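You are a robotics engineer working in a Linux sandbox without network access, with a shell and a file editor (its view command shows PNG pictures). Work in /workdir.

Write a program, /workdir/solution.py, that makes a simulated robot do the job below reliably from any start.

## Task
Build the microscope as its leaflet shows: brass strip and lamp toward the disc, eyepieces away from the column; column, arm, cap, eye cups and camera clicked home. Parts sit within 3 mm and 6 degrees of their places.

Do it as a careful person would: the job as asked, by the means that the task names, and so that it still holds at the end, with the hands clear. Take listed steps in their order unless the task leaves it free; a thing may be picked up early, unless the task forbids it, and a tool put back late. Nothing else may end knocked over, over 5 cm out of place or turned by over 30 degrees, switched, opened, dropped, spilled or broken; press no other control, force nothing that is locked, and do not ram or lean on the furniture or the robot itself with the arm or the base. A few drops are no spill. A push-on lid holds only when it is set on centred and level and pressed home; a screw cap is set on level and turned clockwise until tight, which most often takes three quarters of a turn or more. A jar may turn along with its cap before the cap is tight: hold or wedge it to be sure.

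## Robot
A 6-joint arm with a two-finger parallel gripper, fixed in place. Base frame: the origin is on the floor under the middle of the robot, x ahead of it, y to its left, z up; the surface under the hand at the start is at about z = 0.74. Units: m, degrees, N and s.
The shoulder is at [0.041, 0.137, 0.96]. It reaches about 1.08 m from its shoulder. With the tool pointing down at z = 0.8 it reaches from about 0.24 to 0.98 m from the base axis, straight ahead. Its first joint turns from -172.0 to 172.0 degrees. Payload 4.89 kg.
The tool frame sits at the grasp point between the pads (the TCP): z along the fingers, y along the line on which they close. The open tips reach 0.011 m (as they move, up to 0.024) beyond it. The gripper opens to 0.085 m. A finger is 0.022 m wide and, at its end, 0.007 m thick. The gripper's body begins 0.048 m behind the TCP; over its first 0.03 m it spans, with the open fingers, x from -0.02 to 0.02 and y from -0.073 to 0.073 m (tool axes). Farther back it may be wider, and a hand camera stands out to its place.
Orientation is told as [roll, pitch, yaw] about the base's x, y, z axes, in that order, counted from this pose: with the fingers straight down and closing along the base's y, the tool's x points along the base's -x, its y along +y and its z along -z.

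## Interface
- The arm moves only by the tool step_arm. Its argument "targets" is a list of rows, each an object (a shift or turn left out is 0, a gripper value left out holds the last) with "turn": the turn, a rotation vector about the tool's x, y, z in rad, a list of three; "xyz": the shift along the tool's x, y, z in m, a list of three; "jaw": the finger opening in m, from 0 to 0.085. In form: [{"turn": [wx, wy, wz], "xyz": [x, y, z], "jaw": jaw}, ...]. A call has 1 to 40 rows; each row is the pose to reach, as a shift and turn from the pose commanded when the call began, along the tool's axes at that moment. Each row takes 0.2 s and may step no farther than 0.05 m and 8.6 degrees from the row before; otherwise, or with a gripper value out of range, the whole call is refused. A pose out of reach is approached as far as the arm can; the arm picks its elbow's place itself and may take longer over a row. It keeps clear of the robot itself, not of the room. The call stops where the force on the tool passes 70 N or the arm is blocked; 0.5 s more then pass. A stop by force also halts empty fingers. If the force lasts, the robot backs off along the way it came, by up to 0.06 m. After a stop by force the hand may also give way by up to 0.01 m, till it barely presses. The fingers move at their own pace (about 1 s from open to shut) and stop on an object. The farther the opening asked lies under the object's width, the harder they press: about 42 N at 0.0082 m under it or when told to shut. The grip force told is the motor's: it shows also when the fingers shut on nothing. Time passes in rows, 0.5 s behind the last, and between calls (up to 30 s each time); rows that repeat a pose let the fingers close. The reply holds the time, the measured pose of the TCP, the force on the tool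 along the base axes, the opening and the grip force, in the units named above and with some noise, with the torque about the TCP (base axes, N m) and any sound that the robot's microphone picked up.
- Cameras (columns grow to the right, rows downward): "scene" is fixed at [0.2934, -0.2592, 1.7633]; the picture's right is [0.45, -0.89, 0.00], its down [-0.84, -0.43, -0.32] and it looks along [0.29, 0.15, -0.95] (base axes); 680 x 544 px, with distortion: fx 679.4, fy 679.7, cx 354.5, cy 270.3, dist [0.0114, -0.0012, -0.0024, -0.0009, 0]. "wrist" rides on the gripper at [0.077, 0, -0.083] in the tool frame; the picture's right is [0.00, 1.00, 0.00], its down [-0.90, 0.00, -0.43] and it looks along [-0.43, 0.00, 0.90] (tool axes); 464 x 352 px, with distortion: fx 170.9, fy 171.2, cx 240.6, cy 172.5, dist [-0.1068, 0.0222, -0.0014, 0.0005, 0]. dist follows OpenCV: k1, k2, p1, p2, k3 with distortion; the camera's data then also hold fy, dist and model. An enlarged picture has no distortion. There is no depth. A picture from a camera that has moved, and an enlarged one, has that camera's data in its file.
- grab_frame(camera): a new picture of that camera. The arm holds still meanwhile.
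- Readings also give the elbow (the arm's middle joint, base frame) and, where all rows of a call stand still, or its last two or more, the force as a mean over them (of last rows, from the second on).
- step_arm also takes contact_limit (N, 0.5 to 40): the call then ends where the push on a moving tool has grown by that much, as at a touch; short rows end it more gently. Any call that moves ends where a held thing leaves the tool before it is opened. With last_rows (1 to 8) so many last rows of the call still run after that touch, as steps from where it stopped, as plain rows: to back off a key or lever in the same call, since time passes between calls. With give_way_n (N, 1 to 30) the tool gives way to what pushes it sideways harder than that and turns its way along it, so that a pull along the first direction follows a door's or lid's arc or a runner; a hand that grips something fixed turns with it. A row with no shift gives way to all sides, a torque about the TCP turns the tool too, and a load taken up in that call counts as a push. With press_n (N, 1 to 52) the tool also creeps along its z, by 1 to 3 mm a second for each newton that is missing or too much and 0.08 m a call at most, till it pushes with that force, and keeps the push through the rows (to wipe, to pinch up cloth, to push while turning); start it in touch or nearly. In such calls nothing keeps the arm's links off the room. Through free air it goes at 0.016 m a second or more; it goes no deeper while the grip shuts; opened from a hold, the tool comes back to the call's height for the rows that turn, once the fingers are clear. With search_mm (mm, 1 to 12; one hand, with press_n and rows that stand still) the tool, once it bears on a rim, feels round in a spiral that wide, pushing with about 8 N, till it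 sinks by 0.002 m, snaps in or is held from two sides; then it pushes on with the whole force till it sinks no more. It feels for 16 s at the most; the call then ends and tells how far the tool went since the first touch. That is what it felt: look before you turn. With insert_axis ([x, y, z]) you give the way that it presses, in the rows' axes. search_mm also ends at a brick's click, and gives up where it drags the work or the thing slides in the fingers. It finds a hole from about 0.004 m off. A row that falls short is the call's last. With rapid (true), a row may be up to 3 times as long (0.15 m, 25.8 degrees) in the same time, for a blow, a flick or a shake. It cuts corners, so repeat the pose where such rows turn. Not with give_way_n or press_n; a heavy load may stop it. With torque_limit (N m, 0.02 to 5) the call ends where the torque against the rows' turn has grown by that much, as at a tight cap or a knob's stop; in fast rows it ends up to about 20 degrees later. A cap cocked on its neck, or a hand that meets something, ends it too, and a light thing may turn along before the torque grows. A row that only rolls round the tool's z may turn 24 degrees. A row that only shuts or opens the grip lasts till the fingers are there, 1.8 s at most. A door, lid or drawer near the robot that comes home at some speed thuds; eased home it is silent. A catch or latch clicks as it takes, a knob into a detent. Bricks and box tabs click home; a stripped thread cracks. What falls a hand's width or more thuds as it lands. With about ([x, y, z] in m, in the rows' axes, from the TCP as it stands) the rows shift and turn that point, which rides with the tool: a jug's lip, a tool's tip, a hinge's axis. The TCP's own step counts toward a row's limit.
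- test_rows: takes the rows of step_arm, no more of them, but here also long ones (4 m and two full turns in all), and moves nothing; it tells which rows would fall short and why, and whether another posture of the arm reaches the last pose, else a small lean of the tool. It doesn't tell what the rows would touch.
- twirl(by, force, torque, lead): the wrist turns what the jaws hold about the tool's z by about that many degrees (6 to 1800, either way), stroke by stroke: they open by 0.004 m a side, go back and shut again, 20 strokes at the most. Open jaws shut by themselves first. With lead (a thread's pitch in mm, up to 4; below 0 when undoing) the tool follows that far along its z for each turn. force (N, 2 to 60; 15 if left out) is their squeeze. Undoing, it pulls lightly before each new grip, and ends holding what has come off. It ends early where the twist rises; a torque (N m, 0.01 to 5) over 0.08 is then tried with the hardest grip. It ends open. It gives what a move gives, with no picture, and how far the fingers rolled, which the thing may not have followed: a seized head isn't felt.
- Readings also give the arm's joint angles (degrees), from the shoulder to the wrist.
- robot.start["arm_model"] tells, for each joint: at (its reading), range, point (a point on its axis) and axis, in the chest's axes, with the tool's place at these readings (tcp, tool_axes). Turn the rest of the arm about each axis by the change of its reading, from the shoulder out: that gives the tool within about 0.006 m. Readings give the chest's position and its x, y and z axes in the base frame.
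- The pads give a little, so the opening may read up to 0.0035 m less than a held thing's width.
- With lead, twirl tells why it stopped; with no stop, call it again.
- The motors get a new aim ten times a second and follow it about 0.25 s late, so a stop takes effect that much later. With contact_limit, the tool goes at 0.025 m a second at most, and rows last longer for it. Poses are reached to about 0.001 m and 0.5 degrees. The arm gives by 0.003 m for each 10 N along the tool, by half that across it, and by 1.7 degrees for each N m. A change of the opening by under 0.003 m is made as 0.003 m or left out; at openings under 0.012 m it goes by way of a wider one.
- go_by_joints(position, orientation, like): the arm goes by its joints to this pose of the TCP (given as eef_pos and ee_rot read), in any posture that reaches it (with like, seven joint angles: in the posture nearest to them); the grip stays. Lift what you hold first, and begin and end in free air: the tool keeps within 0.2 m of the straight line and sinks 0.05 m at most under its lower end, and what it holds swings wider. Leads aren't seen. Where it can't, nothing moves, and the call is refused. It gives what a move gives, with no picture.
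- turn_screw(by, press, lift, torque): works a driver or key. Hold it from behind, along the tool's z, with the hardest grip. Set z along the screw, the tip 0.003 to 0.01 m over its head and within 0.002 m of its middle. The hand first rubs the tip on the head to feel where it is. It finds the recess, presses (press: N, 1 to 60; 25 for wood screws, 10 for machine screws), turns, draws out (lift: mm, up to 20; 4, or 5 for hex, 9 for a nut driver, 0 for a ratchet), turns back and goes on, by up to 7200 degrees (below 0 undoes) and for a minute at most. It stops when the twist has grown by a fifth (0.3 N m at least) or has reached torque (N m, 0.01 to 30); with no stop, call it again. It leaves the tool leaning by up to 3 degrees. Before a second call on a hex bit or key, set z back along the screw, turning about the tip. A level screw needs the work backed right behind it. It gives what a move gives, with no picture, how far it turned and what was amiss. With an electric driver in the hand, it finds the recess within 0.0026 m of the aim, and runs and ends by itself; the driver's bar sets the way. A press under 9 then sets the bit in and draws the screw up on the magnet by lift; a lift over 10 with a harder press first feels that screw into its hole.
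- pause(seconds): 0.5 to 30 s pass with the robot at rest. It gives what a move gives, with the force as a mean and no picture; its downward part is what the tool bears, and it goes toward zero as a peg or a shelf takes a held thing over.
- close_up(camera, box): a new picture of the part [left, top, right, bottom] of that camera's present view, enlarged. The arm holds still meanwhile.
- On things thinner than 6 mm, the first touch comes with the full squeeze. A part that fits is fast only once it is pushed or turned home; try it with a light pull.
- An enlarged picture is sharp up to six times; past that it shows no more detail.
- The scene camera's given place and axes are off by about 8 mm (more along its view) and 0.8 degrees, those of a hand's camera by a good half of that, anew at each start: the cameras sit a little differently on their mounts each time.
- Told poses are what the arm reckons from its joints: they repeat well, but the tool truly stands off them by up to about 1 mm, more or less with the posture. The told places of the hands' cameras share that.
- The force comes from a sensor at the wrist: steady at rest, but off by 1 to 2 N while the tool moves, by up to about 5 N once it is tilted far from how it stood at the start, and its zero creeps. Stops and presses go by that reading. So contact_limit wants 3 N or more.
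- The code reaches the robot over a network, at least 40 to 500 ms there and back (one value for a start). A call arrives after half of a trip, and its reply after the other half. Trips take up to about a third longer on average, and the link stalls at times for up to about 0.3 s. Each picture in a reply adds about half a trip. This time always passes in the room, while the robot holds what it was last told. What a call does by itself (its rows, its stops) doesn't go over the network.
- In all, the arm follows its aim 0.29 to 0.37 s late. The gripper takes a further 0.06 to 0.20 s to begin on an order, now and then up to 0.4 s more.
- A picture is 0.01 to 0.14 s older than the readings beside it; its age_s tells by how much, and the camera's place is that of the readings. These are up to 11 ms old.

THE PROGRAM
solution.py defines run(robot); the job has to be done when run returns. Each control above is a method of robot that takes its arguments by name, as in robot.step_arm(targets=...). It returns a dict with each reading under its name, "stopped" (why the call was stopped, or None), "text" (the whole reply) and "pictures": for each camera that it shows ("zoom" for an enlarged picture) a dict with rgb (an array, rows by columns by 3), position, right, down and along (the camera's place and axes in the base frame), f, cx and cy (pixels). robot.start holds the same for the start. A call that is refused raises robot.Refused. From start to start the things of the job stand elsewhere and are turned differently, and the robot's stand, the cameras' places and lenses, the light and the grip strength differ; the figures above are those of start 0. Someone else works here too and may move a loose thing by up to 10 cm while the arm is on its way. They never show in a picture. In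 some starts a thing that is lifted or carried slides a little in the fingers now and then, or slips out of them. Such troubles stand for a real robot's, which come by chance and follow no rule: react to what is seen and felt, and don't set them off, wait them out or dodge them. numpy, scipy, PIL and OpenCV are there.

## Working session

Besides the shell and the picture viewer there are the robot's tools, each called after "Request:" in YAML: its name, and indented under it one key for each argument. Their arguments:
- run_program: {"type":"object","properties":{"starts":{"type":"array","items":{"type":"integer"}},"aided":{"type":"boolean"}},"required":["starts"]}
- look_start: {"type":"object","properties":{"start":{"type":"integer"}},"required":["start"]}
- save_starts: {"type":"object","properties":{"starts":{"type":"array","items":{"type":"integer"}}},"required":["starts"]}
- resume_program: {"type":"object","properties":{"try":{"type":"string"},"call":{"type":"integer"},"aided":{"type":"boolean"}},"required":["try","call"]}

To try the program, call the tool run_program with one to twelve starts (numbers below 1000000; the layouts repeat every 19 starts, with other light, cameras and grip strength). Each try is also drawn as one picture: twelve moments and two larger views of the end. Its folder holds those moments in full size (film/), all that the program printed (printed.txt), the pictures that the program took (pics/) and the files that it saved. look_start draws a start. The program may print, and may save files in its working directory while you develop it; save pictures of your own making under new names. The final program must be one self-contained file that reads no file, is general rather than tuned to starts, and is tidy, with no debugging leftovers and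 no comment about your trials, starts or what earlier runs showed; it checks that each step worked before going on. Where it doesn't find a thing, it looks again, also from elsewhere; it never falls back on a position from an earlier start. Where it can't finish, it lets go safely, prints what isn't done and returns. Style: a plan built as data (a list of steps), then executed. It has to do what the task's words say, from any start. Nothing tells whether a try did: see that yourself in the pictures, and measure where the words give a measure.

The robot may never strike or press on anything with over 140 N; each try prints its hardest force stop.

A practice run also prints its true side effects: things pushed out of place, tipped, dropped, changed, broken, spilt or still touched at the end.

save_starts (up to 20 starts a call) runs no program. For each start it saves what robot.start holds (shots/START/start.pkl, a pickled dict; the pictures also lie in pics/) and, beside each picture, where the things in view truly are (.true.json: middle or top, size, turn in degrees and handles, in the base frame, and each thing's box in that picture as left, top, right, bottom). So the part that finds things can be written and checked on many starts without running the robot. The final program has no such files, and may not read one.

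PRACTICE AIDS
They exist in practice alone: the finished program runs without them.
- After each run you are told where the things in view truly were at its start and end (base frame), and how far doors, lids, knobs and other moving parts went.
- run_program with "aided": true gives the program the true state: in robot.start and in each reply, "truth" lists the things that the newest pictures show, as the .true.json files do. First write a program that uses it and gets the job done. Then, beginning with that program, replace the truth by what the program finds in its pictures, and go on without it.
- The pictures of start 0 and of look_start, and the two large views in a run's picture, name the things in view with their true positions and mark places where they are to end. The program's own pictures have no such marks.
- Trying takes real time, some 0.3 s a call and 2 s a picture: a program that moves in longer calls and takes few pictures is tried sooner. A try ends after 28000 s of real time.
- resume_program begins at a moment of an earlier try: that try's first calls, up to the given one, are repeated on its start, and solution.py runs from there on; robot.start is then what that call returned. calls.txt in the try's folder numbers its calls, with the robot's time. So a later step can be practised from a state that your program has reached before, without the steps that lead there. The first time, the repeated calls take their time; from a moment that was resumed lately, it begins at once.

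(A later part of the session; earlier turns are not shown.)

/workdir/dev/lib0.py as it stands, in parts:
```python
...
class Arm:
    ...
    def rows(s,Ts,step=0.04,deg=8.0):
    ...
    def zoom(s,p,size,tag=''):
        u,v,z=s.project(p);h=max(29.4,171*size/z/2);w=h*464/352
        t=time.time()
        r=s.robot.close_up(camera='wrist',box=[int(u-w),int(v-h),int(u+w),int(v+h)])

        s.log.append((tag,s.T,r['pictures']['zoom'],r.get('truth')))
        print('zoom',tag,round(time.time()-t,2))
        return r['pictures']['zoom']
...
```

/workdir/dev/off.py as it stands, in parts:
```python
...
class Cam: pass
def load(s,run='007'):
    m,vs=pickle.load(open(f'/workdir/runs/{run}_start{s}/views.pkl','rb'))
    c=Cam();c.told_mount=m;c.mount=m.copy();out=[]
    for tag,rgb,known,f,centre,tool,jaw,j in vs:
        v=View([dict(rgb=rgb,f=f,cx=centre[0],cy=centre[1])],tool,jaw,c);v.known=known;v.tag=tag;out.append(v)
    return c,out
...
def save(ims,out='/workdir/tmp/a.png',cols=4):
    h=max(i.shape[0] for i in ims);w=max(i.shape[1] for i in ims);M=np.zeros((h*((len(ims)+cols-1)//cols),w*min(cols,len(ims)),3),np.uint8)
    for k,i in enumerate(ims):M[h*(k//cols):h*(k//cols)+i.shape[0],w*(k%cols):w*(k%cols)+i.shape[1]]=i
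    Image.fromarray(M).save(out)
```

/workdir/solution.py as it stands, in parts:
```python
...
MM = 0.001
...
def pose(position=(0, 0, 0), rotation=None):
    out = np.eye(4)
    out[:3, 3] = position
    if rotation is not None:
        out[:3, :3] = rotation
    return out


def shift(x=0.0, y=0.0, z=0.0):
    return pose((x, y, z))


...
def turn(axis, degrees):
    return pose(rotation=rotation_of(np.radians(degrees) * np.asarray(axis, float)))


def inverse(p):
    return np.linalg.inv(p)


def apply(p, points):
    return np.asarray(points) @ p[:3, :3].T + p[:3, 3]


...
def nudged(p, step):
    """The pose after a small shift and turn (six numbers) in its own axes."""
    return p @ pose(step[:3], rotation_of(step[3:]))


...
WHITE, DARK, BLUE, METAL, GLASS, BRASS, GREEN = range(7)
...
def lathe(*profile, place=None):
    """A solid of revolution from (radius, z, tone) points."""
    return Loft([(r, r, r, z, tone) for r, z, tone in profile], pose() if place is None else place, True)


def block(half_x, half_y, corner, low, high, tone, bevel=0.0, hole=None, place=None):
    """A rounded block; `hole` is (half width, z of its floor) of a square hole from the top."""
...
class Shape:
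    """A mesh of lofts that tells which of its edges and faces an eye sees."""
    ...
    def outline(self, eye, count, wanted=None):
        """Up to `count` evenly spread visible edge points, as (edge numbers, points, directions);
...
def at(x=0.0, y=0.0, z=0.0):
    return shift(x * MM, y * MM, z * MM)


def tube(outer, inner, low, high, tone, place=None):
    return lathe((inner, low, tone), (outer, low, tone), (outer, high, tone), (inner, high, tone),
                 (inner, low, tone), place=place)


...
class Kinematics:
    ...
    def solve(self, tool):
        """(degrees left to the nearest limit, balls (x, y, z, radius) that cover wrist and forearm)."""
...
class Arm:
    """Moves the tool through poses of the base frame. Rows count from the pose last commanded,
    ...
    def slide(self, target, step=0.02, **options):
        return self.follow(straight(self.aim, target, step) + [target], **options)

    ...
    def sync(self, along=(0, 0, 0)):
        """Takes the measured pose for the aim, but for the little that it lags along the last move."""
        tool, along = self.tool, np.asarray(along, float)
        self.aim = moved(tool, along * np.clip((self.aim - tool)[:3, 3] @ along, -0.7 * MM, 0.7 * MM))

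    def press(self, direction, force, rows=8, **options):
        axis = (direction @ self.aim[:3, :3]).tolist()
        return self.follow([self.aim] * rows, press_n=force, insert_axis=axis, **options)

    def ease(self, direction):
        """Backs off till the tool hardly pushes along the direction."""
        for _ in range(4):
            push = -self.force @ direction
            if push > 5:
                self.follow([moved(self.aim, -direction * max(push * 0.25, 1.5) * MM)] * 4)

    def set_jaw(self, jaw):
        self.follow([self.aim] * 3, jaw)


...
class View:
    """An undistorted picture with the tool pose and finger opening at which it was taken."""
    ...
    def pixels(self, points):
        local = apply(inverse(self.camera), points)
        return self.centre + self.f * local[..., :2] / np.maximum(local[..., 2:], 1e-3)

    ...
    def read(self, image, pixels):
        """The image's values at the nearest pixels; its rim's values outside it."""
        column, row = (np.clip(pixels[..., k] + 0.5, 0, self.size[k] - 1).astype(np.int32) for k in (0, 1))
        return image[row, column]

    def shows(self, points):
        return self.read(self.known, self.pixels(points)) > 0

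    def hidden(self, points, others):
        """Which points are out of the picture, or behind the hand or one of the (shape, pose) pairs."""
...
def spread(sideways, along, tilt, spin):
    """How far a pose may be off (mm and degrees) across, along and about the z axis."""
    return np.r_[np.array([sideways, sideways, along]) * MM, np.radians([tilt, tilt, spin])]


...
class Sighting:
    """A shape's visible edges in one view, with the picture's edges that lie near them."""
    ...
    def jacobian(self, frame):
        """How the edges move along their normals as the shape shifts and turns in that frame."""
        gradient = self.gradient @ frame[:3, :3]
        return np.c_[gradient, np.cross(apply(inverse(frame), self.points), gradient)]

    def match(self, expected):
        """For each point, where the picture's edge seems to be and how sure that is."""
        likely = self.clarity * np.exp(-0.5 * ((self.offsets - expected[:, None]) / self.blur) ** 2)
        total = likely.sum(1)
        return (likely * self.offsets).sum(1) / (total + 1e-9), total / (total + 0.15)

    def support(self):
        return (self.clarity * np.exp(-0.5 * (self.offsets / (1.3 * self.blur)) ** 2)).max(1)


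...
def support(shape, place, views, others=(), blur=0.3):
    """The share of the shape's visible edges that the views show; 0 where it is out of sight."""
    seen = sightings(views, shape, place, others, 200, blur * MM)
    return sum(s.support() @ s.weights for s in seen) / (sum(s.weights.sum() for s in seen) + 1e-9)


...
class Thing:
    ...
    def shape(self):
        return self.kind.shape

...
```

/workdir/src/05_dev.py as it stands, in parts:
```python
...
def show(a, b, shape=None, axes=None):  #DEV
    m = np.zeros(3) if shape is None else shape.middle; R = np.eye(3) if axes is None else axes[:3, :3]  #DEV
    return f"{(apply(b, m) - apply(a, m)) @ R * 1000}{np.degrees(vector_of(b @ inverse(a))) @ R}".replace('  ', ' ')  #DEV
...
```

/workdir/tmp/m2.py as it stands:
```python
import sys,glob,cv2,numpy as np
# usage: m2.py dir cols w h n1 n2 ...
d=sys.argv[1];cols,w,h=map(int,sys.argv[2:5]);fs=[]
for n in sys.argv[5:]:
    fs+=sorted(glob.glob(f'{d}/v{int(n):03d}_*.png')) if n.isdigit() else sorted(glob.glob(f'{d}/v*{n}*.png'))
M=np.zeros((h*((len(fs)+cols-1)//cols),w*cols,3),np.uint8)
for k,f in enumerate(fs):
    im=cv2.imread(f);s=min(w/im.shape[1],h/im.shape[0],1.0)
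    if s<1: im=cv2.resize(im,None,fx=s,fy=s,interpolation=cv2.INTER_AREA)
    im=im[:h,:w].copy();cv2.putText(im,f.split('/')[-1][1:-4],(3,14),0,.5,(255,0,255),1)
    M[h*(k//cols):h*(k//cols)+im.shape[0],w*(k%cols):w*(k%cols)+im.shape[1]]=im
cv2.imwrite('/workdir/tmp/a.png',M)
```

```bash
cd /workdir && grep "STEP left eye cup" -A 48 runs/012_start0/log.txt | cut -c1-230; echo; grep "STEP zoom" -A 8 runs/012_start0/log.txt | cut -c1-230; echo;  grep "STEP lamp" -A 4 runs/012_start12/log.txt | cut -c1-200; grep "find lamp" runs/012_start12/log.txt | head -3; ls runs/012_start0 | grep cup | head -9;  ls runs/012_start0 | grep sight_zoom; ls runs/012_start12 | grep lamp | head -3
```

```text
[ 447.6] STEP left eye cup 51
[ 447.6]   plan 1.28 direct True started False grasp [ 0.    0.   25.93] [-0.  0. -1.] 0.033 pick [ 0.  0. -1.] put [ 0.5  -0.   -0.87] [-0.64  0.67 -0.37]
[ 452.7]   travel top 1.019 miss [-0.96 0.68 -0.97][ 0.34 0.12 -0.14]
[ 452.7]     refit near 0.71 [ 0.35 0.36 -0.01][-0.19 -0.19 -1.44] far 0.73 [ 0.62 0.14 -0.6 ][-0.57 -0.61 -2.92]
[ 459.1]   shut width 32.0 of 33.0 force 38.1 [ 0.8 -0.7  0.1] miss [ 0.06 0.15 -0.26][ 0.  -0.04 0.2 ]
[ 461.2]     refit near 0.75 [ 0.01 0.29 -0.41][0.97 0.31 1.16] far 0.76 [ 0.06 0.31 -0.47][0.8 0.37 2.36]
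[ 466.1]   travel top 1.048 miss [-0.91 0.19 -0.71][-0.1  0.26 0.17]
[ 466.1]     refit near 0.80 [-0.03 0.03 0.02][-0.31 -0.5  0.02] far 0.81 [-0.15 0.03 0.13][-0.31 -0.76 1.06]
[ 466.1]     refit near 0.67 [ 0.51 -0.99 0.51][ 0.25 -0.21 -0.04] far 0.71 [ 0.51 -1.11 1.21][ 0.7 -0.9  0.53]
[ 467.9]     refit near 0.77 [ 0.09 -0.  -0.06][0.02 0.62 0.29] far 0.54 [ 3.26 -0.05 -4.72][ 0.33 10.06 -0.69]
[ 467.9]     refit near 0.71 [ 0.65 -0.78 0.13][ 0.07 -0.08 -0.02] far 0.72 [ 0.86 -0.75 0.3 ][ 0.68 -1.19 2.3 ]
[ 469.5]   over: left 16.1 of 8 [-0.32 -0.18 16.09][ 0.28 -0.19 -0.09] F [-0.04  0.3  -0.3 ] w 32.0
[ 471.6]   caught: left 8.3 of 8 [0.42 0.58 8.32][-0.01 0.05 0.14] F [-0.47  1.12  0.7 ] w 31.7
[ 488.9]       >> the tool went since the first touch: [-0.0006, -0.0016, -0.0001] [-3.2  5.6  7. ]
[ 488.9]   search: left 8.1 of 8 [-1.48 0.12 8.12][-0.29 -0.31 0.51] F [5.3  1.93 7.67] w 31.7
[ 493.1]   slide: left 8.0 of 8 [-1.54 0.45 7.96][-0.13 -0.27 -0.53] F [3.54 2.73 8.43] w 31.7
[ 494.3]   bottom: left 7.9 of 8 [-1.17 0.39 7.95][-0.13 -0.27 -0.53] F [2.4  1.67 3.34] w 31.7
[ 494.3]     refit near 0.68 [ 0.  0.01 -0.04][-0.01 0.42 0.46] far 0.67 [ 0.02 -0.03 -0.05][0.22 0.48 1.79]
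[ 494.3]   checked: left 8.0 of 8 [-1.19 0.26 7.99][ 0.28 -0.39 -0.99] F [2.4  1.67 3.34] w 31.7
[ 496.5] MISHAP the eye cup did not go home
[ 498.2]   travel top 1.027 miss [0.13 0.24 0.16][-0.25 0.09 -0.47]
[ 498.2]     refit near 0.81 [-0.09 0.01 0.1 ][-0.3 -0.6  0.15] far 0.82 [-0.18 0.01 0.2 ][-0.3 -0.83 1.26]
[ 498.2]     refit near 0.66 [ 0.74 -0.  0.34][ 0.21 -0.23 -0.04] far 0.69 [0.66 0.02 0.96][ 0.92 -0.73 -1.06]
[ 500.0]     refit near 0.79 [ 0.07 -0.05 -0.05][0.44 0.54 0.31] far 0.55 [ 3.43 -0.11 -4.98][0.06 9.95 0.57]
[ 500.0]     refit near 0.68 [1.01 0.14 0.08][ 0.23 -0.32 -0.26] far 0.70 [1.18 0.21 0.36][ 0.99 -1.22 0.87]
[ 501.4]   over: left 15.8 of 8 [ 0.21 0.77 15.77][0.1 0.26 0.09] F [ 0.07  0.08 -0.67] w 31.7
[ 503.4]   caught: left 10.1 of 8 [ 0.19 -0.47 10.06][-0.26 -0.06 -0.09] F [-0.92  0.03 -0.78] w 31.7
[ 521.0]       >> the tool went since the first touch: [-0.0003, 0.0009, -0.0028] [-2.5  2.6  7.2]
[ 521.0]   search: left 7.5 of 8 [0.18 1.06 7.5 ][-0.35 -0.3 -0.17] F [ 2.96 -0.07  7.49] w 31.7
[ 523.8]   bottom: left 7.9 of 8 [0.47 0.93 7.93][-0.04 -0.02 -0.66] F [ 0.7  -0.04  2.22] w 31.7
[ 523.8]     refit near 0.74 [-0.09 0.05 -0.04][-0.72 2.3  0.34] far 0.75 [ 0.02 0.03 -0.17][-0.68 2.51 0.79]
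[ 523.8]   checked: left 8.0 of 8 [0.12 0.17 8. ][ 2.05 -1.23 -0.96] F [ 0.7  -0.04  2.22] w 31.7
[ 525.9] MISHAP the eye cup did not go home
[ 530.2]   travel top 1.029 miss [-0.05 -0.01 0.34][ 0.08 -0.17 -0.09]
[ 538.8]   plan 1.29 direct True started False grasp [ 0.    0.   25.93] [-0.  0. -1.] 0.033 pick [ 0.  0. -1.] put [ 0.5  -0.   -0.87] [-0.64  0.68 -0.37]
[ 541.9]   travel top 0.834 miss [0.18 0.32 0.43][ 0.02 0.27 -0.21]
[ 541.9]     refit near 0.75 [ 0.13 -0.2  0.02][-0.07 -0.14 -0.81] far 0.35 [-3.16 -0.83 -0.17][1.11 0.46 5.76]
[ 548.5]   shut width 32.5 of 33.0 force 41.4 [ 0.8  0.1 -0.6] miss [1.22 0.42 0.01][ 0.1  0.41 -0. ]
[ 550.6]     refit near 0.83 [-0.1  0.63 -0.55][ 0.33 0.27 -0.27] far 0.83 [-0.07 0.63 -0.59][ 0.34 0.3 -0.37]
[ 554.9]   travel top 1.028 miss [ 1.33 -0.19 -0.13][0.03 0.35 0.32]
[ 554.9]     refit near 0.81 [-0.01 -0.  0.02][-0.11 -0.35 0.1 ] far 0.81 [-0.08 -0.01 0.08][-0.08 -0.6  0.67]
[ 554.9]     refit near 0.72 [-0.56 0.42 0.14][ 0.23 -0.29 0.07] far 0.74 [-0.51 0.51 0.42][ 0.86 -0.84 1.69]
[ 556.8]     refit near 0.75 [ 0.11 -0.04 -0.1 ][0.24 0.57 0.07] far 0.46 [ 3.67 0.04 -4.09][-0.45 17.85 -0.12]
[ 556.8]     refit near 0.72 [-0.24 0.66 -0.35][ 0.1 -0.24 0.17] far 0.75 [-0.  0.9 -0.37][ 0.97 -1.35 1.37]
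[ 558.3]   over: left 15.6 of 8 [-0.01 -0.15 15.63][ 0.01 -0.04 0.06] F [-0.26  0.14 -0.88] w 32.5
[ 559.9]   caught: left 10.4 of 8 [-0.1 -0.04 10.4 ][ 0.1 -0.04 0.03] F [-0.67  0.28 -0.54] w 32.5
[ 577.3]       >> the tool went since the first touch: [0.0016, 0.0008, -0.0021] [-4.5  2.1  4.6]
[ 577.3]   search: left 7.3 of 8 [ 0.99 -0.19 7.26][-0.22 0.18 -2.66] F [0.47 2.59 6.24] w 32.5
[ 580.3]   bottom: left 7.3 of 8 [ 1.47 -0.12 7.33][ 0.04 0.32 -1.75] F [0.46 0.53 3.86] w 32.5

[ 293.8] STEP zoom body 38
[ 293.8]   plan 0.02 direct True started False grasp [ 0.   -0.   67.62] [-0. -0. -1.] 0.0554 pick [ 0. -0. -1.] put [-0. -0. -1.] [-0.86  0.5  -0.  ]
[ 297.6]   travel top 1.022 miss [-0.89 -0.13 -2.6 ][0.1 0.72 0.11]
[ 297.6]     refit near 0.88 [ 0.64 -0.12 -0.51][-0.08 0.01 -0.32] far 0.88 [ 0.67 -0.13 -0.56][-0.09 0.01 0.21]
[ 303.8]   shut width 43.9 of 55.4 force 0.1 [0.1 0.  0.4] miss [0.06 1.05 0.01][-0.06 -0.01 -0.07]
[ 307.4] MISHAP the fingers missed the zoom body
[ 311.1]   travel top 1.08 miss [-1.19 0.95 0.6 ][-0.1 -0.2 -0.4]
[ 314.1]   travel top 1.081 miss [0.11 0.65 0.3 ][ 0.1 0.1 -0. ]
[ 317.1]   travel top 1.08 miss [-0.18 -0.35 -0.2 ][-0.1 0. -0.1]

[ 126.1] STEP lamp 44
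[ 126.1]   plan 0.34 direct True started False grasp [ 6.   -0.   74.88] [ 0. -0. -1.] 0.018 pick [ 0.  0. -1.] put [-0.  0. -1.] [ 0. -1. -0.]
[ 129.8]   travel top 0.875 miss [ 0.88 -0.03 0.91][-0.19 0.08 -0.15]
[ 129.8]     refit near 0.27 [0.21 0.15 0.22][ 0.01 -0.01 1.81] far 0.19 [-3.9  0.09 -0.28][ 0.82 1.79 -1.6 ]
[ 129.8] MISHAP the lamp is no longer where it was
[  45.1]    find lamp standing [0.56 0.35 0.35]
[ 144.4]    find lamp expected [0.55]
[ 168.8]    find lamp expected [0.54]
v098_sight_eye_cup.png
v099_grip_eye_cup.png
v100_grip_eye_cup.png
v101_seat_left_eye_cup.png
v102_grip_eye_cup.png
v103_seat_left_eye_cup.png
v104_grip_eye_cup.png
v105_grip_eye_cup.png
v106_seat_left_eye_cup.png
v061_sight_zoom_body.png
v066_sight_zoom_body.png
v021_sight_lamp.png
v026_sight_lamp.png
v031_sight_lamp.png
```

```bash
cd /workdir && python3 tmp/m2.py runs/012_start0 3 470 400 98 99 101 103 104 97 && cp tmp/a.png tmp/b.png && python3 tmp/m2.py runs/012_start12 3 470 400 21 26 22 && python3 -c "
import cv2,numpy as np
cv2.imwrite('tmp/a.png',np.r_[cv2.imread('tmp/b.png'),cv2.imread('tmp/a.png')])"
```

```text
(no output)
```

View /workdir/tmp/a.png

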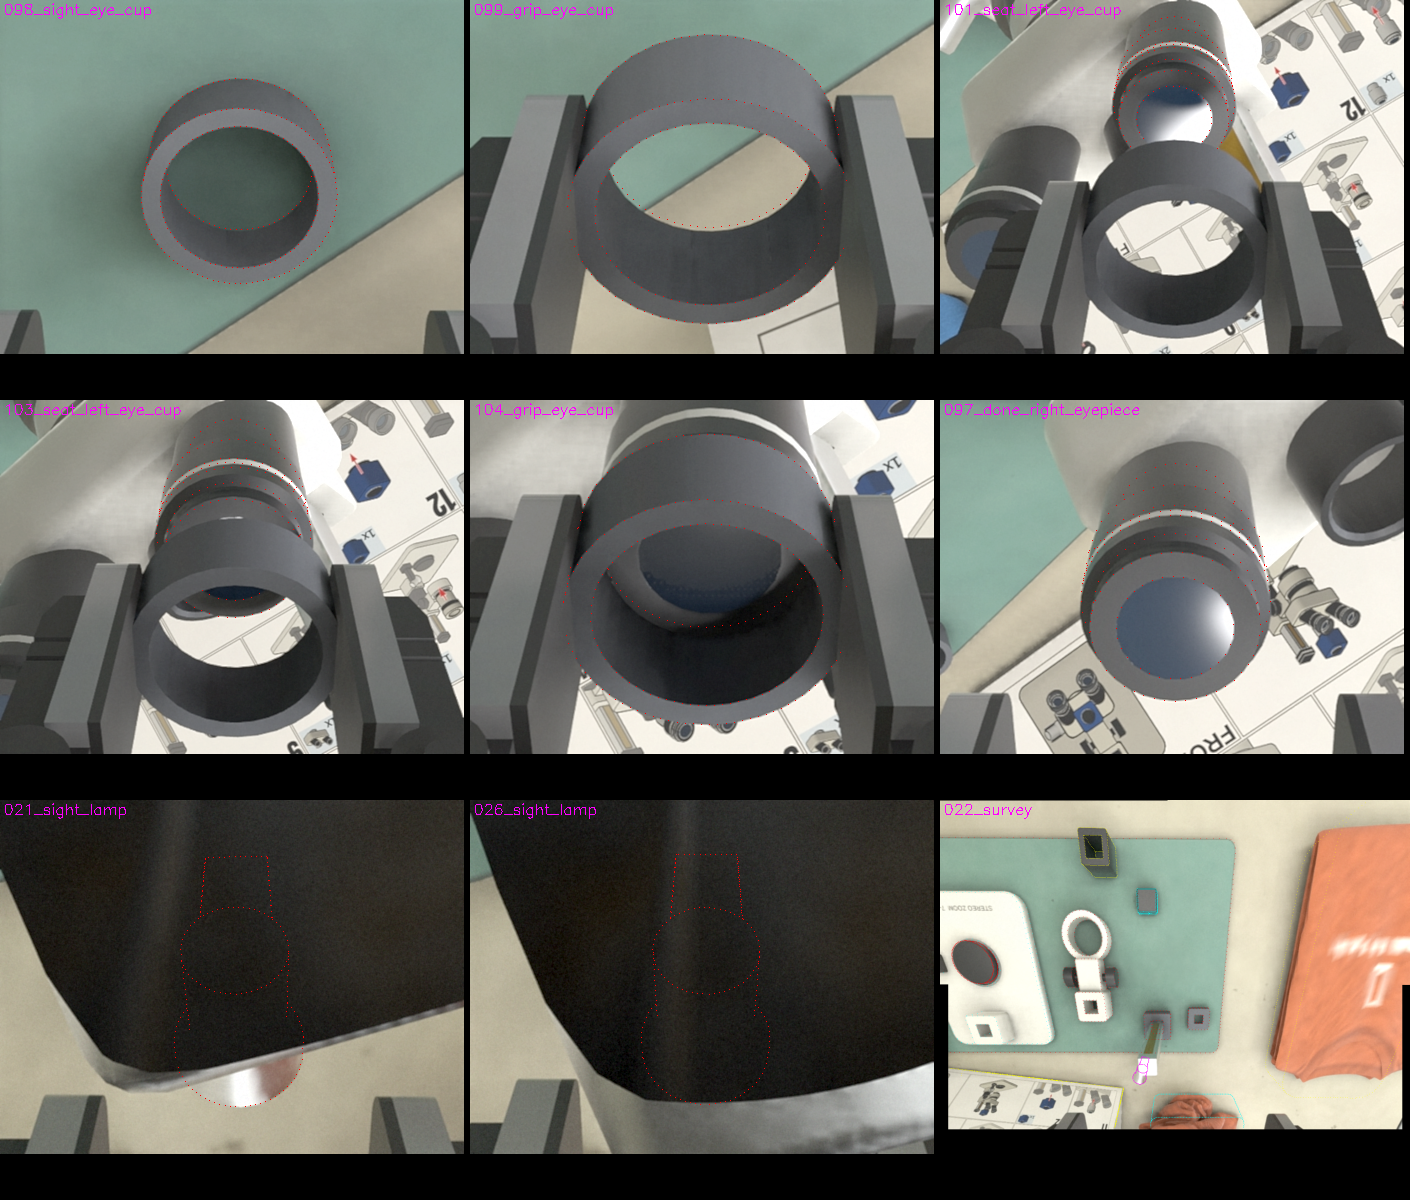

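```bash
cd /workdir && for r in 012_start0 011_start12; do grep "STEP\|over:\|caught\|search:\|slide:\|bottom:\|press:\|checked\|>>" runs/$r/log.txt | awk '/STEP column [0-9]/,/STEP sleeve/ {print} /STEP focus/,/STEP zoom/ {print}' | cut -c1-170; done; grep "STEP left eye cup" -A 300 runs/012_start0/log.txt | grep "caught\|search:\|press:\|>>\|MISH" | tail -22 | cut -c1-170
```

```text
[ 137.5] STEP column 32
[ 157.3]   over: left 42.3 of 34 [ 0.31 -0.26 42.27][ 0.11 -0.07 -0.13] F [ 0.3 -0.  -0.8] w 20.0
[ 162.2]   slide: left 4.2 of 34 [0.2 0.44 4.17][-0.09 0.23 -0.13] F [ 2.1  0.3 -1.3] w 20.0
[ 164.2]   bottom: left -0.6 of 34 [ 0.5  0.54 -0.63][-0.19 0.33 -0.13] F [ 0.3 -0.3  0.9] w 20.0
[ 166.6]       >> heard: snap [-1.3  1.  30.2]
[ 166.6]   press: left -1.8 of 34 [ 0.2  1.84 -1.83][ 0.21 0.23 -0.13] F [-1.  -1.3 30.2] w 20.0
[ 169.6]   checked: left -2.1 of 34 [ 0.09 2.44 -2.09][-0.52 0.04 -0.11] F [0.5 2.5 3.9] w 20.0
[ 174.1] STEP sleeve 33
[ 215.8] STEP focus arm 35
[ 237.3]   over: left 118.8 of 111 [ 0.19 -0.11 118.83][0.05 0.02 0.03] F [ 0.4 -0.3 -3.1] w 43.9
[ 245.7]   slide: left 5.6 of 111 [0.47 0.3 5.63][0.05 0.02 0.03] F [ 1.1  -0.29 -3.  ] w 43.9
[ 247.7]   bottom: left 1.4 of 111 [0.16 0.49 1.33][-0.05 0.02 0.03] F [ 0.5 -0.2 -1.9] w 43.9
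[ 250.0]       >> heard: snap [-4.8  1.3 28.5]
[ 250.0]   press: left 0.5 of 111 [ 0.56 0.8 -0.17][-0.55 -0.06 0.08] F [-1.25 -4.81 28.5 ] w 43.9
[ 254.6]   checked: left 0.4 of 111 [0.62 0.51 0.15][-0.2 -0.05 0.05] F [ 0.2 -0.2  0.2] w 43.9
[ 258.5] STEP column cap 37
[ 279.6]   over: left 16.2 of 8 [ 0.44 0.14 16.25][ 0.01 0.  -0.27] F [ 0.  -0.5  0.2] w 28.1
[ 283.7]   bottom: left 1.8 of 8 [ 0.05 -0.26 1.85][ 0.01 0.  -0.27] F [ 0.1 -0.7  1.6] w 28.1
[ 286.0]       >> heard: snap [-1.1  1.9 24.6]
[ 286.0]   press: left 0.5 of 8 [ 0.44 -0.06 0.55][ 0.  -0.6 -0.27] F [-1.11  1.89 24.6 ] w 28.1
[ 289.1]   checked: left 0.6 of 8 [0.55 0.07 0.58][-0.03 -0.3 -0.32] F [-0.2 -0.7  4.9] w 28.1
[ 293.8] STEP zoom body 38
[ 165.8] STEP column 42
[ 187.9]   over: left 41.7 of 34 [ 0.93 -0.73 41.7 ][ 0.09 0.32 -0.28] F [ 0.2 -0.3 -0.8] w 20.0
[ 192.8]   slide: left 5.2 of 34 [-0.13 0.97 5.2 ][-0.31 -0.08 0.22] F [-0.1  0.3 -1.3] w 20.0
[ 195.1]   bottom: left 0.1 of 34 [-0.13 0.17 0.1 ][-0.01 -0.08 0.22] F [-0.2  0.5  0.7] w 20.0
[ 197.6]       >> heard: snap [-2.3  1.5 29.4]
[ 197.6]   press: left -1.6 of 34 [-0.13 0.97 -1.6 ][ 0.79 -0.18 0.22] F [-1.53 -2.3  29.4 ] w 20.0
[ 204.2]   checked: left -1.8 of 34 [ 0.02 2.27 -1.79][-0.59 0.03 0.09] F [-1.   0.   0.3] w 20.0
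[ 208.4] STEP sleeve 43
[ 252.4] STEP focus arm 46
[ 279.9]   over: left 119.5 of 111 [ -0.42  0.34 119.4 ][-0.2  0.07 0.35] F [-0.8 -0.2 -2.2] w 44.0
[ 288.8]   slide: left 5.4 of 111 [0.18 0.06 5.4 ][-0.  0.07 -0.15] F [-0.8 -0.7 -2.1] w 44.0
[ 290.8]   bottom: left 2.4 of 111 [-0.02 -0.04 2.4 ][-0.  0.07 -0.15] F [-0.2 -0.8 -1.6] w 44.0
[ 293.3]       >> heard: snap [-4.3  1.5 27.5]
[ 293.3]   press: left -1.2 of 111 [-0.01 -0.14 -0.3 ][ 1.3 -0.2 0. ] F [-1.53 -4.3  27.5 ] w 44.0
[ 298.2]   checked: left 1.4 of 111 [-0.09 0.17 1.13][-0.44 0.1  0.09] F [-0.41 -2.2   4.9 ] w 44.0
[ 304.9] STEP column cap 49
[ 326.9]   over: left 15.5 of 8 [ 0.38 -0.82 15.5 ][-0.19 0.33 0.04] F [ 0.2  0.1 -0.3] w 28.1
[ 331.2]   bottom: left 2.1 of 8 [0.38 0.47 2.1 ][ 0.11 -0.07 0.03] F [ 0.2 -0.1  1.1] w 28.1
[ 333.7]       >> heard: snap [-2.9  0.3 25.1]
[ 333.7]   press: left 0.7 of 8 [0.28 0.17 0.7 ][ 0.11 -0.47 0.03] F [-2.9   0.32 25.1 ] w 28.1
[ 337.0]   checked: left 1.2 of 8 [-0.17 0.26 1.24][ 0.01 -0.33 0. ] F [ 0.2 -0.2  4.7] w 28.1
[ 341.7] STEP zoom body 50
[ 577.3]   search: left 7.3 of 8 [ 0.99 -0.19 7.26][-0.22 0.18 -2.66] F [0.47 2.59 6.24] w 32.5
[ 582.5] MISHAP the eye cup did not go home
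[ 589.7]   caught: left 7.8 of 8 [-0.2  0.85 7.79][-0.13 -0.29 -0.18] F [0.69 1.02 0.51] w 32.5
[ 607.0]       >> the tool went since the first touch: [0.0005, 0.0015, -0.0006] [-3.4  0.7  6.1]
[ 607.0]   search: left 6.7 of 8 [1.7 1.58 6.67][-0.31 -0.18 -0.11] F [0.58 0.39 6.98] w 32.0
[ 612.0] MISHAP the eye cup did not go home
[ 645.8]   caught: left 9.5 of 8 [-0.2 -0.12 9.47][0.11 0.11 0.07] F [-0.14 -0.44 -0.6 ] w 32.5
[ 663.1]       >> the tool went since the first touch: [-0.001, 0.0032, -0.0029] [-2.1 -0.4  5.7]
[ 663.1]   search: left 7.1 of 8 [0.73 3.74 7.05][-0.63 -0.19 -1.24] F [ 0.4  -1.03  5.99] w 32.5
[ 668.3] MISHAP the eye cup did not go home
[ 675.4]   caught: left 9.1 of 8 [0.13 0.42 9.08][ 0.04 0.01 -0. ] F [ 0.05  0.24 -0.84] w 32.0
[ 692.7]       >> the tool went since the first touch: [0.0004, 0.001, -0.001] [-3.5  0.4  6.1]
[ 692.7]   search: left 6.5 of 8 [0.27 1.  6.5 ][-0.29 0.17 -0.57] F [0.3  0.25 7.03] w 31.7
[ 697.8] MISHAP the eye cup did not go home
[ 732.8]   caught: left 8.0 of 8 [-0.03 0.36 8.01][-0.38 -0.01 0.02] F [ 0.18  0.31 -0.12] w 32.5
[ 750.1]       >> the tool went since the first touch: [0.0006, 0.0008, -0.0004] [-4.8  1.2  4.9]
[ 750.1]   search: left 7.2 of 8 [0.54 0.57 7.16][-0.56 -0.03 -1.43] F [0.26 2.07 6.64] w 32.5
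[ 755.3] MISHAP the eye cup did not go home
[ 763.3]   caught: left 8.5 of 8 [0.04 0.04 8.45][ 0.41 -0.33 0.17] F [0.76 1.15 0.55] w 32.5
[ 780.7]       >> the tool went since the first touch: [0.0026, 0.0051, -0.0009] [-3.5  2.1  5.9]
[ 780.7]   search: left 6.0 of 8 [ 5.49 -0.9  5.96][-0.13 0.09 -0.58] F [2.03 0.54 6.86] w 32.5
[ 786.0] MISHAP the eye cup did not go home
```

```bash
cd /workdir && ls runs | head -30; ls runs/001*/ runs/002*/ 2>/dev/null | head -30; ls tmp | head -80
```

```text
002_start11
003_start11
004_start11
005_start2
006_start3
007_start0
007_start1
007_start12
007_start14
007_start18
007_start2
007_start6
007_start9
008_start0
009_start0
009_start12
009_start2
010_start0
010_start2
011_start0
011_start12
012_start0
012_start12
runs/002_start11/:
calls.txt
film
film.png
pics
printed.txt
solution.py
C11.pkl
a.png
b.png
c.png
c1.py
c2.py
c3.py
e1.py
f1.py
f2.py
g.py
l1.py
m0.png
m12.png
m18.png
m2.py
m6.png
main.py
mont.py
p1.py
rests.py
scene0.pkl
scene14.pkl
t.py
v1.py
v2.py
```

```bash
cd /workdir && awk '$0 ~ / 4(6[7-9]|7[0-9])\.[0-9]/' runs/012_start0/calls.txt | cut -c1-120 | head -12; head -3 runs/012_start0/calls.txt | cut -c1-150; ls runs/002_start11/pics runs/003_start11/pics runs/004_start11/pics | grep png | tr '\n' ' '
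```

```text
308 467.9 s step_arm
309 468.0 s close_up
310 469.5 s step_arm
311 471.6 s step_arm
1 1.7 s step_arm
2 4.4 s step_arm
3 4.5 s close_up
000_scene.png 000_wrist.png 001_zoom.png 002_zoom.png 003_zoom.png 004_zoom.png 005_zoom.png 006_zoom.png 007_zoom.png 008_zoom.png 009_zoom.png 010_zoom.png 011_zoom.png 012_zoom.png 013_zoom.png 014_zoom.png 000_scene.png 000_wrist.png 002_wrist.png 004_zoom.png 000_scene.png 000_wrist.png 005_zoom.png 009_zoom.png 012_zoom.png 016_zoom.png 020_zoom.png 024_zoom.png 028_zoom.png 032_zoom.png 036_zoom.png 039_zoom.png 043_zoom.png 047_zoom.png 051_zoom.png 054_zoom.png 058_zoom.png 062_zoom.png 065_zoom.png 069_zoom.png 072_zoom.png 076_zoom.png 080_zoom.png 084_zoom.png 088_zoom.png 092_zoom.png 095_zoom.png 099_zoom.png 103_zoom.png 106_zoom.png 110_zoom.png 113_zoom.png 117_zoom.png 120_zoom.png 124_zoom.png 127_zoom.png 131_zoom.png 134_zoom.png 138_zoom.png 141_zoom.png 145_zoom.png 148_zoom.png 152_zoom.png 155_zoom.png 
```

```bash
cd /workdir && cp solution.py tmp/keep.py && cat src/05_dev.py src/10*.py src/20*.py src/30*.py > solution.py && cat >> solution.py <<'EOF'

def run(robot):
    class K:
        def __init__(s, start): pass
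    globals()['Kinematics'] = K
    arm = Arm(robot)
    t0 = arm.tool
    def rep(tag): print(tag, show(t0, arm.tool, axes=t0), 'F', arm.force @ t0[:3, :3], 'T', np.array(arm.reading['wrist_torque']) @ t0[:3,:3], arm.jaw, arm.reading['text'].partition('heard')[2][:30])
    rep('start')
    for f in (6, 10, 14, 18, 24, 30):
        arm.press(t0[:3, 2], f); rep(f)
        if arm.clicks: break
    robot.close_up(camera='wrist', box=[140, 120, 340, 280])
    arm.ease(t0[:3, 2]); rep('eased')
    arm.set_jaw(0.043); arm.sync(); arm.slide(arm.aim @ shift(z=-0.03))
    robot.close_up(camera='wrist', box=[170, 100, 310, 210])
    arm.slide(arm.aim @ shift(z=-0.03) )
    arm.slide(arm.aim @ shift(x=0.06, z=0.02) @ turn(Y, -30))
    robot.grab_frame(camera='wrist')
EOF
python3 - <<'EOF'
import cv2,numpy as np,glob
fs=sorted(glob.glob('/workdir/runs/002_start11/pics/*zoom.png'))
ims=[cv2.resize(cv2.imread(f),(300,230)) for f in fs]
while len(ims)%5: ims.append(ims[0]*0)
cv2.imwrite('/workdir/tmp/a.png',np.vstack([np.hstack(ims[i:i+5]) for i in range(0,len(ims),5)]))
EOF
```

```text
(no output)
```

Request:
resume_program:
  try: "012_start0"
  call: 311

```text
start 0: the program ran to its end; ended at 490 s after 13 calls; force stops 0; side effects: none; picture: runs/013_start0/film.png
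truly, at the start (base frame, m): microscope foot middle [0.556, -0.13, 0.773], turned -90.0 degrees; black stage disc middle [0.461, 0.205, 0.753], turned -90.0 degrees; spot lamp middle [0.697, 0.285, 0.775], turned -33.0 degrees; black spacer sleeve middle [0.555, 0.229, 0.77], turned 3.0 degrees; zoom body middle [0.66, -0.276, 0.783], turned -42.0 degrees; binocular head middle [0.492, -0.295, 0.788], turned -90.0 degrees; eyepiece middle [0.577, -0.348, 0.769], turned 47.0 degrees; eyepiece middle [0.631, -0.46, 0.769], turned -90.0 degrees; silver camera adapter middle [0.47, -0.374, 0.768], turned -99.0 degrees; square column middle [0.631, 0.14, 0.843], turned -90.0 degrees; focus arm middle [0.544, 0.04, 0.769], turned -90.0 degrees; column cap middle [0.475, 0.137, 0.756], turned -78.0 degrees; grey eye cup middle [0.659, -0.363, 0.755], turned 109.0 degrees; grey eye cup middle [0.562, -0.437, 0.755], turned 63.0 degrees; blue camera middle [0.456, -0.465, 0.768], turned -90.0 degrees; folded orange t-shirt middle [0.56, 0.486, 0.769], turned -89.0 degrees
truly, at the end (base frame, m): microscope foot middle [0.557, -0.13, 0.773], turned -90.0 degrees; black stage disc middle [0.537, -0.13, 0.769], turned -105.0 degrees; spot lamp middle [0.537, -0.191, 0.799], turned -91.0 degrees; black spacer sleeve middle [0.631, -0.13, 0.82], turned -90.0 degrees; zoom body middle [0.537, -0.13, 0.861], turned -25.0 degrees; binocular head middle [0.533, -0.13, 0.921], turned -90.0 degrees; eyepiece middle [0.512, -0.099, 0.955], turned 61.0 degrees; eyepiece middle [0.511, -0.16, 0.955], turned -91.0 degrees; silver camera adapter middle [0.47, -0.374, 0.768], turned -99.0 degrees; square column middle [0.632, -0.13, 0.859], turned -90.0 degrees; focus arm middle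 [0.579, -0.13, 0.864], turned -90.0 degrees; column cap middle [0.632, -0.13, 0.954], turned -91.0 degrees; grey eye cup middle [0.499, -0.099, 0.976], turned 103.0 degrees; grey eye cup middle [0.562, -0.437, 0.755], turned 63.0 degrees; blue camera middle [0.456, -0.465, 0.768], turned -90.0 degrees; green work board middle [0.536, -0.13, 0.757], turned -90.0 degrees
start [0. 0. 0.][-0. 0. 0.] F [ 0.98 -0.71 -0.72] T [-0.12  0.1   0.  ] 0.0317 
6 [-0.65 0.43 0.46][-0.1 0. -0. ] F [ 2.79  0.27 -7.09] T [-0.12  0.13  0.01] 0.0317 
10 [-0.45 0.51 0.63][-0.1 -0.09 -0.04] F [ 2.5   1.17 -8.24] T [-0.04  0.1   0.01] 0.0317 
14 [-0.64 1.07 0.94][-0.1 -0.09 -0.04] F [  3.07   1.63 -13.67] T [-0.02  0.15  0.02] 0.0317 
18 [-0.72 1.14 1.94][-0.1 -0.09 -0.04] F [  4.61   2.83 -18.09] T [-0.03  0.1   0.01] 0.0317 : snap
eased [-1.02 0.48 1.69][-0.1  0.09 0.04] F [ 2.3   0.93 -1.6 ] T [-0.03  0.08 -0.  ] 0.0317
```

View /workdir/tmp/a.png

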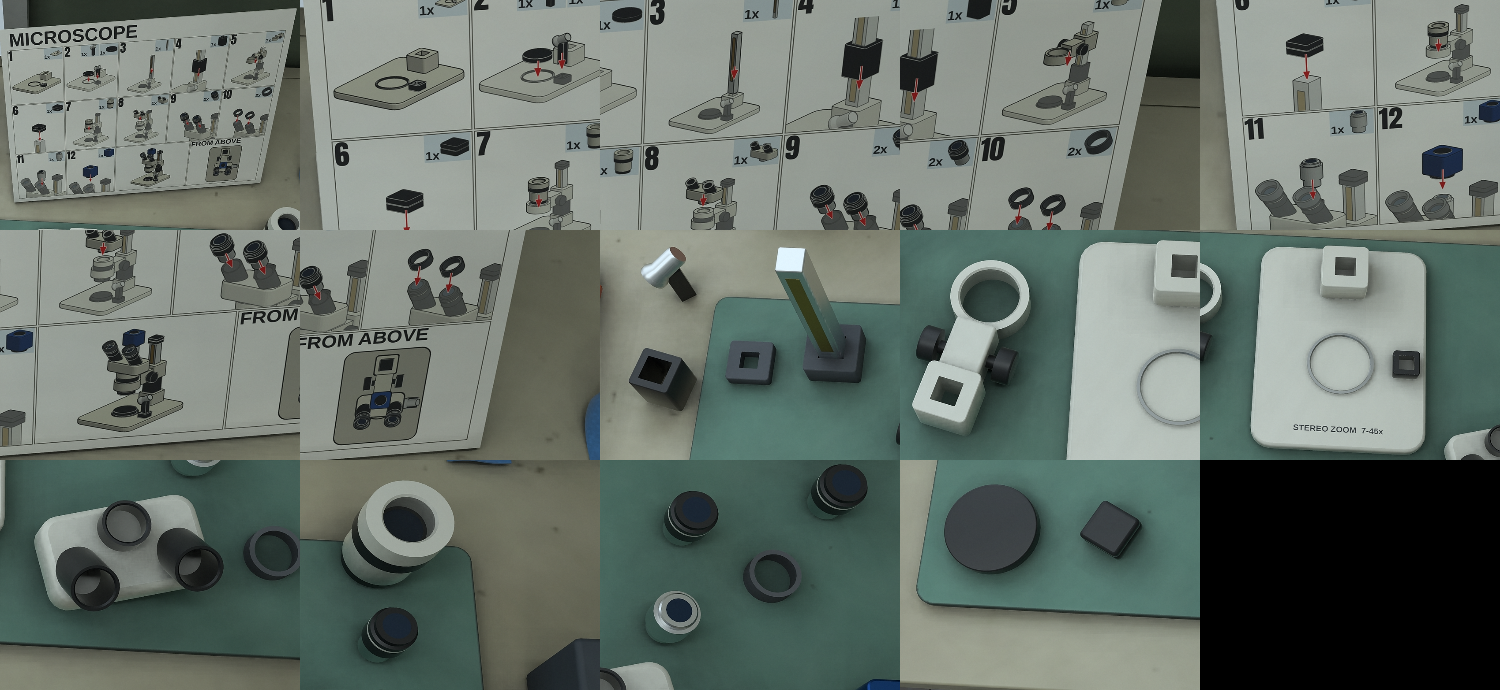

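```bash
cd /workdir && cp tmp/keep.py solution.py && cat > dev/v.py <<'EOF'
"""views.pkl helpers and joint dimension fit (development only)"""
exec(open('/workdir/dev/off.py').read())
def loadv(run, *tags):
    out=[]
    with open(f'/workdir/runs/{run}/views.pkl','rb') as fh:
        while True:
            try: name,rgb,known,f,centre,tool,jaw,mount,items=pickle.load(fh)
            except EOFError: break
            if tags and not any(t in name for t in tags): continue
            c=Cam();c.mount=mount;c.told_mount=mount;c.green=np.array([85.0,120.0,102.0])
            v=View([dict(rgb=rgb,f=f,cx=centre[0],cy=centre[1])],tool,jaw,c);v.known=known;v.tag=name;v.items=items;v.run=run;out.append(v)
    return out
def fitpar(build,par,free,views,doubt=spread(1.5,1.5,2,2),blurs=(1,.6,.4,.25,.15,0,0),others=lambda v:[],prior=1.0):
    par=dict(par);Ts=[v.items[0][1] for v in views];n=len(free)
    for blur in blurs:
        S=build(par);Sd=[build({**par,k:par[k]+0.02}) for k in free];rows=[]
        for v,T in zip(views,Ts):
            eye=apply(inverse(T),v.eye);e,P,D=S.outline(eye,500,lambda p:v.shows(apply(T,p)))
            s=Sighting(v,S,T,others(v),500,blur*MM);seen=~v.hidden(apply(T,P),others(v));e,P=e[seen],P[seen]
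            a,b=S.points[S.edges[e,0]],S.points[S.edges[e,1]];fr=(np.linalg.norm(P-a,axis=1)/np.linalg.norm(b-a,axis=1))[:,None]
            Jp=np.array([(((S2.points[S.edges[e,0]]*(1-fr)+S2.points[S.edges[e,1]]*fr-P)@T[:3,:3].T)*s.gradient).sum(1)/0.02 for S2 in Sd]).T.reshape(len(P),n)
            pv=T@pose(S.middle);rows.append((s,Jp,s.jacobian(pv)*doubt,pv))
        x=np.zeros(n+6*len(views))
        for _ in range(5):
            H=np.diag(np.r_[np.full(n,1/prior**2),np.ones(6*len(views))]);g=np.zeros(len(x))
            for i,(s,Jp,Jt,pv) in enumerate(rows):
                idx=np.r_[np.arange(n),n+6*i+np.arange(6)];J=np.c_[Jp,Jt];t,w=s.match(J@x[idx]);W=J.T*(w*s.weights/(1.2*s.blur)**2)
                H[np.ix_(idx,idx)]+=W@J;g[idx]+=W@t
            x=np.linalg.solve(H,g)
        for i,k in enumerate(free): par[k]+=x[i]
        Ts=[nudged(r[3],x[n+6*i:n+6*i+6]*doubt)@inverse(r[3])@T for i,(r,T) in enumerate(zip(rows,Ts))]
    sd=np.sqrt(np.diag(np.linalg.inv(H)));S=build(par)
    print(' '.join(f'{k}={par[k]:.2f}'+('?' if sd[i]>0.15 else '') for i,k in enumerate(free)))
    print('  support',np.array([support(S,T,[v],others(v)) for v,T in zip(views,Ts)]))
    return par,Ts
def crop(v,S,T,size=460,n=500):
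    u=v.pixels(apply(T,S.points));lo=np.clip(u.min(0)-10,0,v.size-2).astype(int);hi=np.clip(u.max(0)+10,lo+2,v.size).astype(int)
    sc=size/max(hi-lo);im=(255*(np.clip(v.rgb,0,255)/255.)**.6).astype(np.uint8)[lo[1]:hi[1],lo[0]:hi[0]]
    im=cv2.resize(im,None,fx=sc,fy=sc,interpolation=cv2.INTER_CUBIC)
    if n:
        P=apply(T,S.outline(apply(inverse(T),v.eye),n)[1])
        for x,y in np.round((v.pixels(P[~v.hidden(P,[])])-lo+.5)*sc-.5).astype(int):
            if 0<=y<im.shape[0] and 0<=x<im.shape[1]: im[y,x]=(255,0,0)
    return im
EOF
cat > tmp/f3.py <<'EOF'
exec(open('/workdir/dev/v.py').read())
R=['010_start0','011_start12','012_start0','010_start2']
ims=[]
vs=loadv('012_start0','sight_eye_cup','grip_eye_cup')[:12]
b=lambda p:Shape(lathe((p['ri0'],0,DARK),(p['ro'],0,DARK),(p['ro'],p['h'],DARK),(p['ri'],p['h'],DARK),(p['ri0'],0,DARK)))
p,T=fitpar(b,dict(ro=16.55,ri=13.4,ri0=13.4,h=14),['ri','ri0','h'],vs); ims+=[crop(vs[i],b(p),T[i]) for i in (1,8)]
vs=sum((loadv(r,'sight_eyepiece','grip_eyepiece')[:3] for r in R),[])
b=lambda p:Shape(lathe((0,0,METAL),(p['rb'],0,METAL),(p['rb'],p['z1'],DARK),(p['ro'],p['z1'],DARK),(p['ro'],p['z2'],WHITE),(p['ro'],p['z3'],DARK),(p['ro'],p['z4'],DARK),(p['rn'],p['z5'],DARK),(p['rn'],p['h'],DARK),(p['rg'],p['h'],GLASS),(0,p['h'],GLASS)))
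p,T=fitpar(b,dict(rb=11.55,z1=20,ro=15.25,z2=29,z3=31,z4=33.1,rn=13.05,z5=35.2,h=41.9,rg=9),['rb','z1','ro','z2','z3','z4','rn','z5','rg'],vs); ims+=[crop(vs[i],b(p),T[i]) for i in (0,1)]
vs=sum((loadv(r,'sight_binoc','done_head','grip_binoc')[:2]+loadv(r,'done_head','seat_left_eyepiece')[:3] for r in R),[])
def b(p):
    m=[at(s*p['tx'],p['ty'],p['tz'])@turn(X,p['ang']) for s in(-1,1)]
    return Shape(lathe((0,0,METAL),(16,0,METAL),(16,14,METAL)),block(p['hx'],p['hy'],p['c'],14,p['top'],WHITE,bevel=p['bv']),tube(p['po'],p['pi'],p['top']-.2,p['pz'],DARK,place=at(0,p['py'])),*(tube(p['to'],p['ti'],-38,0,DARK,place=x) for x in m))
p0=dict(tx=31,ty=-25.1,tz=73,ang=30,hx=47.8,hy=27.9,c=11.8,top=47.4,bv=3,po=14.6,pi=12.5,pz=63,py=12.1,to=14.55,ti=12.55)
p,T=fitpar(b,p0,[k for k in p0 if k!='tx'],vs); ims+=[crop(vs[i],b(p),T[i]) for i in (0,3)]
save(ims,cols=3)
EOF
python3 tmp/f3.py
```

```text
ri=13.37 ri0=13.94 h=14.08
  support [0.73 0.81 0.85 0.83 0.71 0.86 0.84 0.71 0.75 0.89 0.86 0.83]
rb=11.87 z1=19.09 ro=15.53 z2=29.93 z3=29.93 z4=34.25 rn=13.52 z5=37.65? rg=9.34
  support [0.8  0.86 0.86 0.78 0.86 0.86 0.8  0.86 0.87 0.81 0.89 0.89]
ty=-24.73 tz=72.72 ang=29.35 hx=48.01 hy=27.88 c=11.41 top=47.10 bv=3.75 po=14.44 pi=12.68 pz=62.42 py=12.22 to=14.42 ti=12.68
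  support [0.8  0.78 0.78 0.62 0.58 0.78 0.76 0.78 0.69 0.68 0.8  0.77 0.77 0.63 0.63 0.81 0.78 0.82 0.71 0.68]
```

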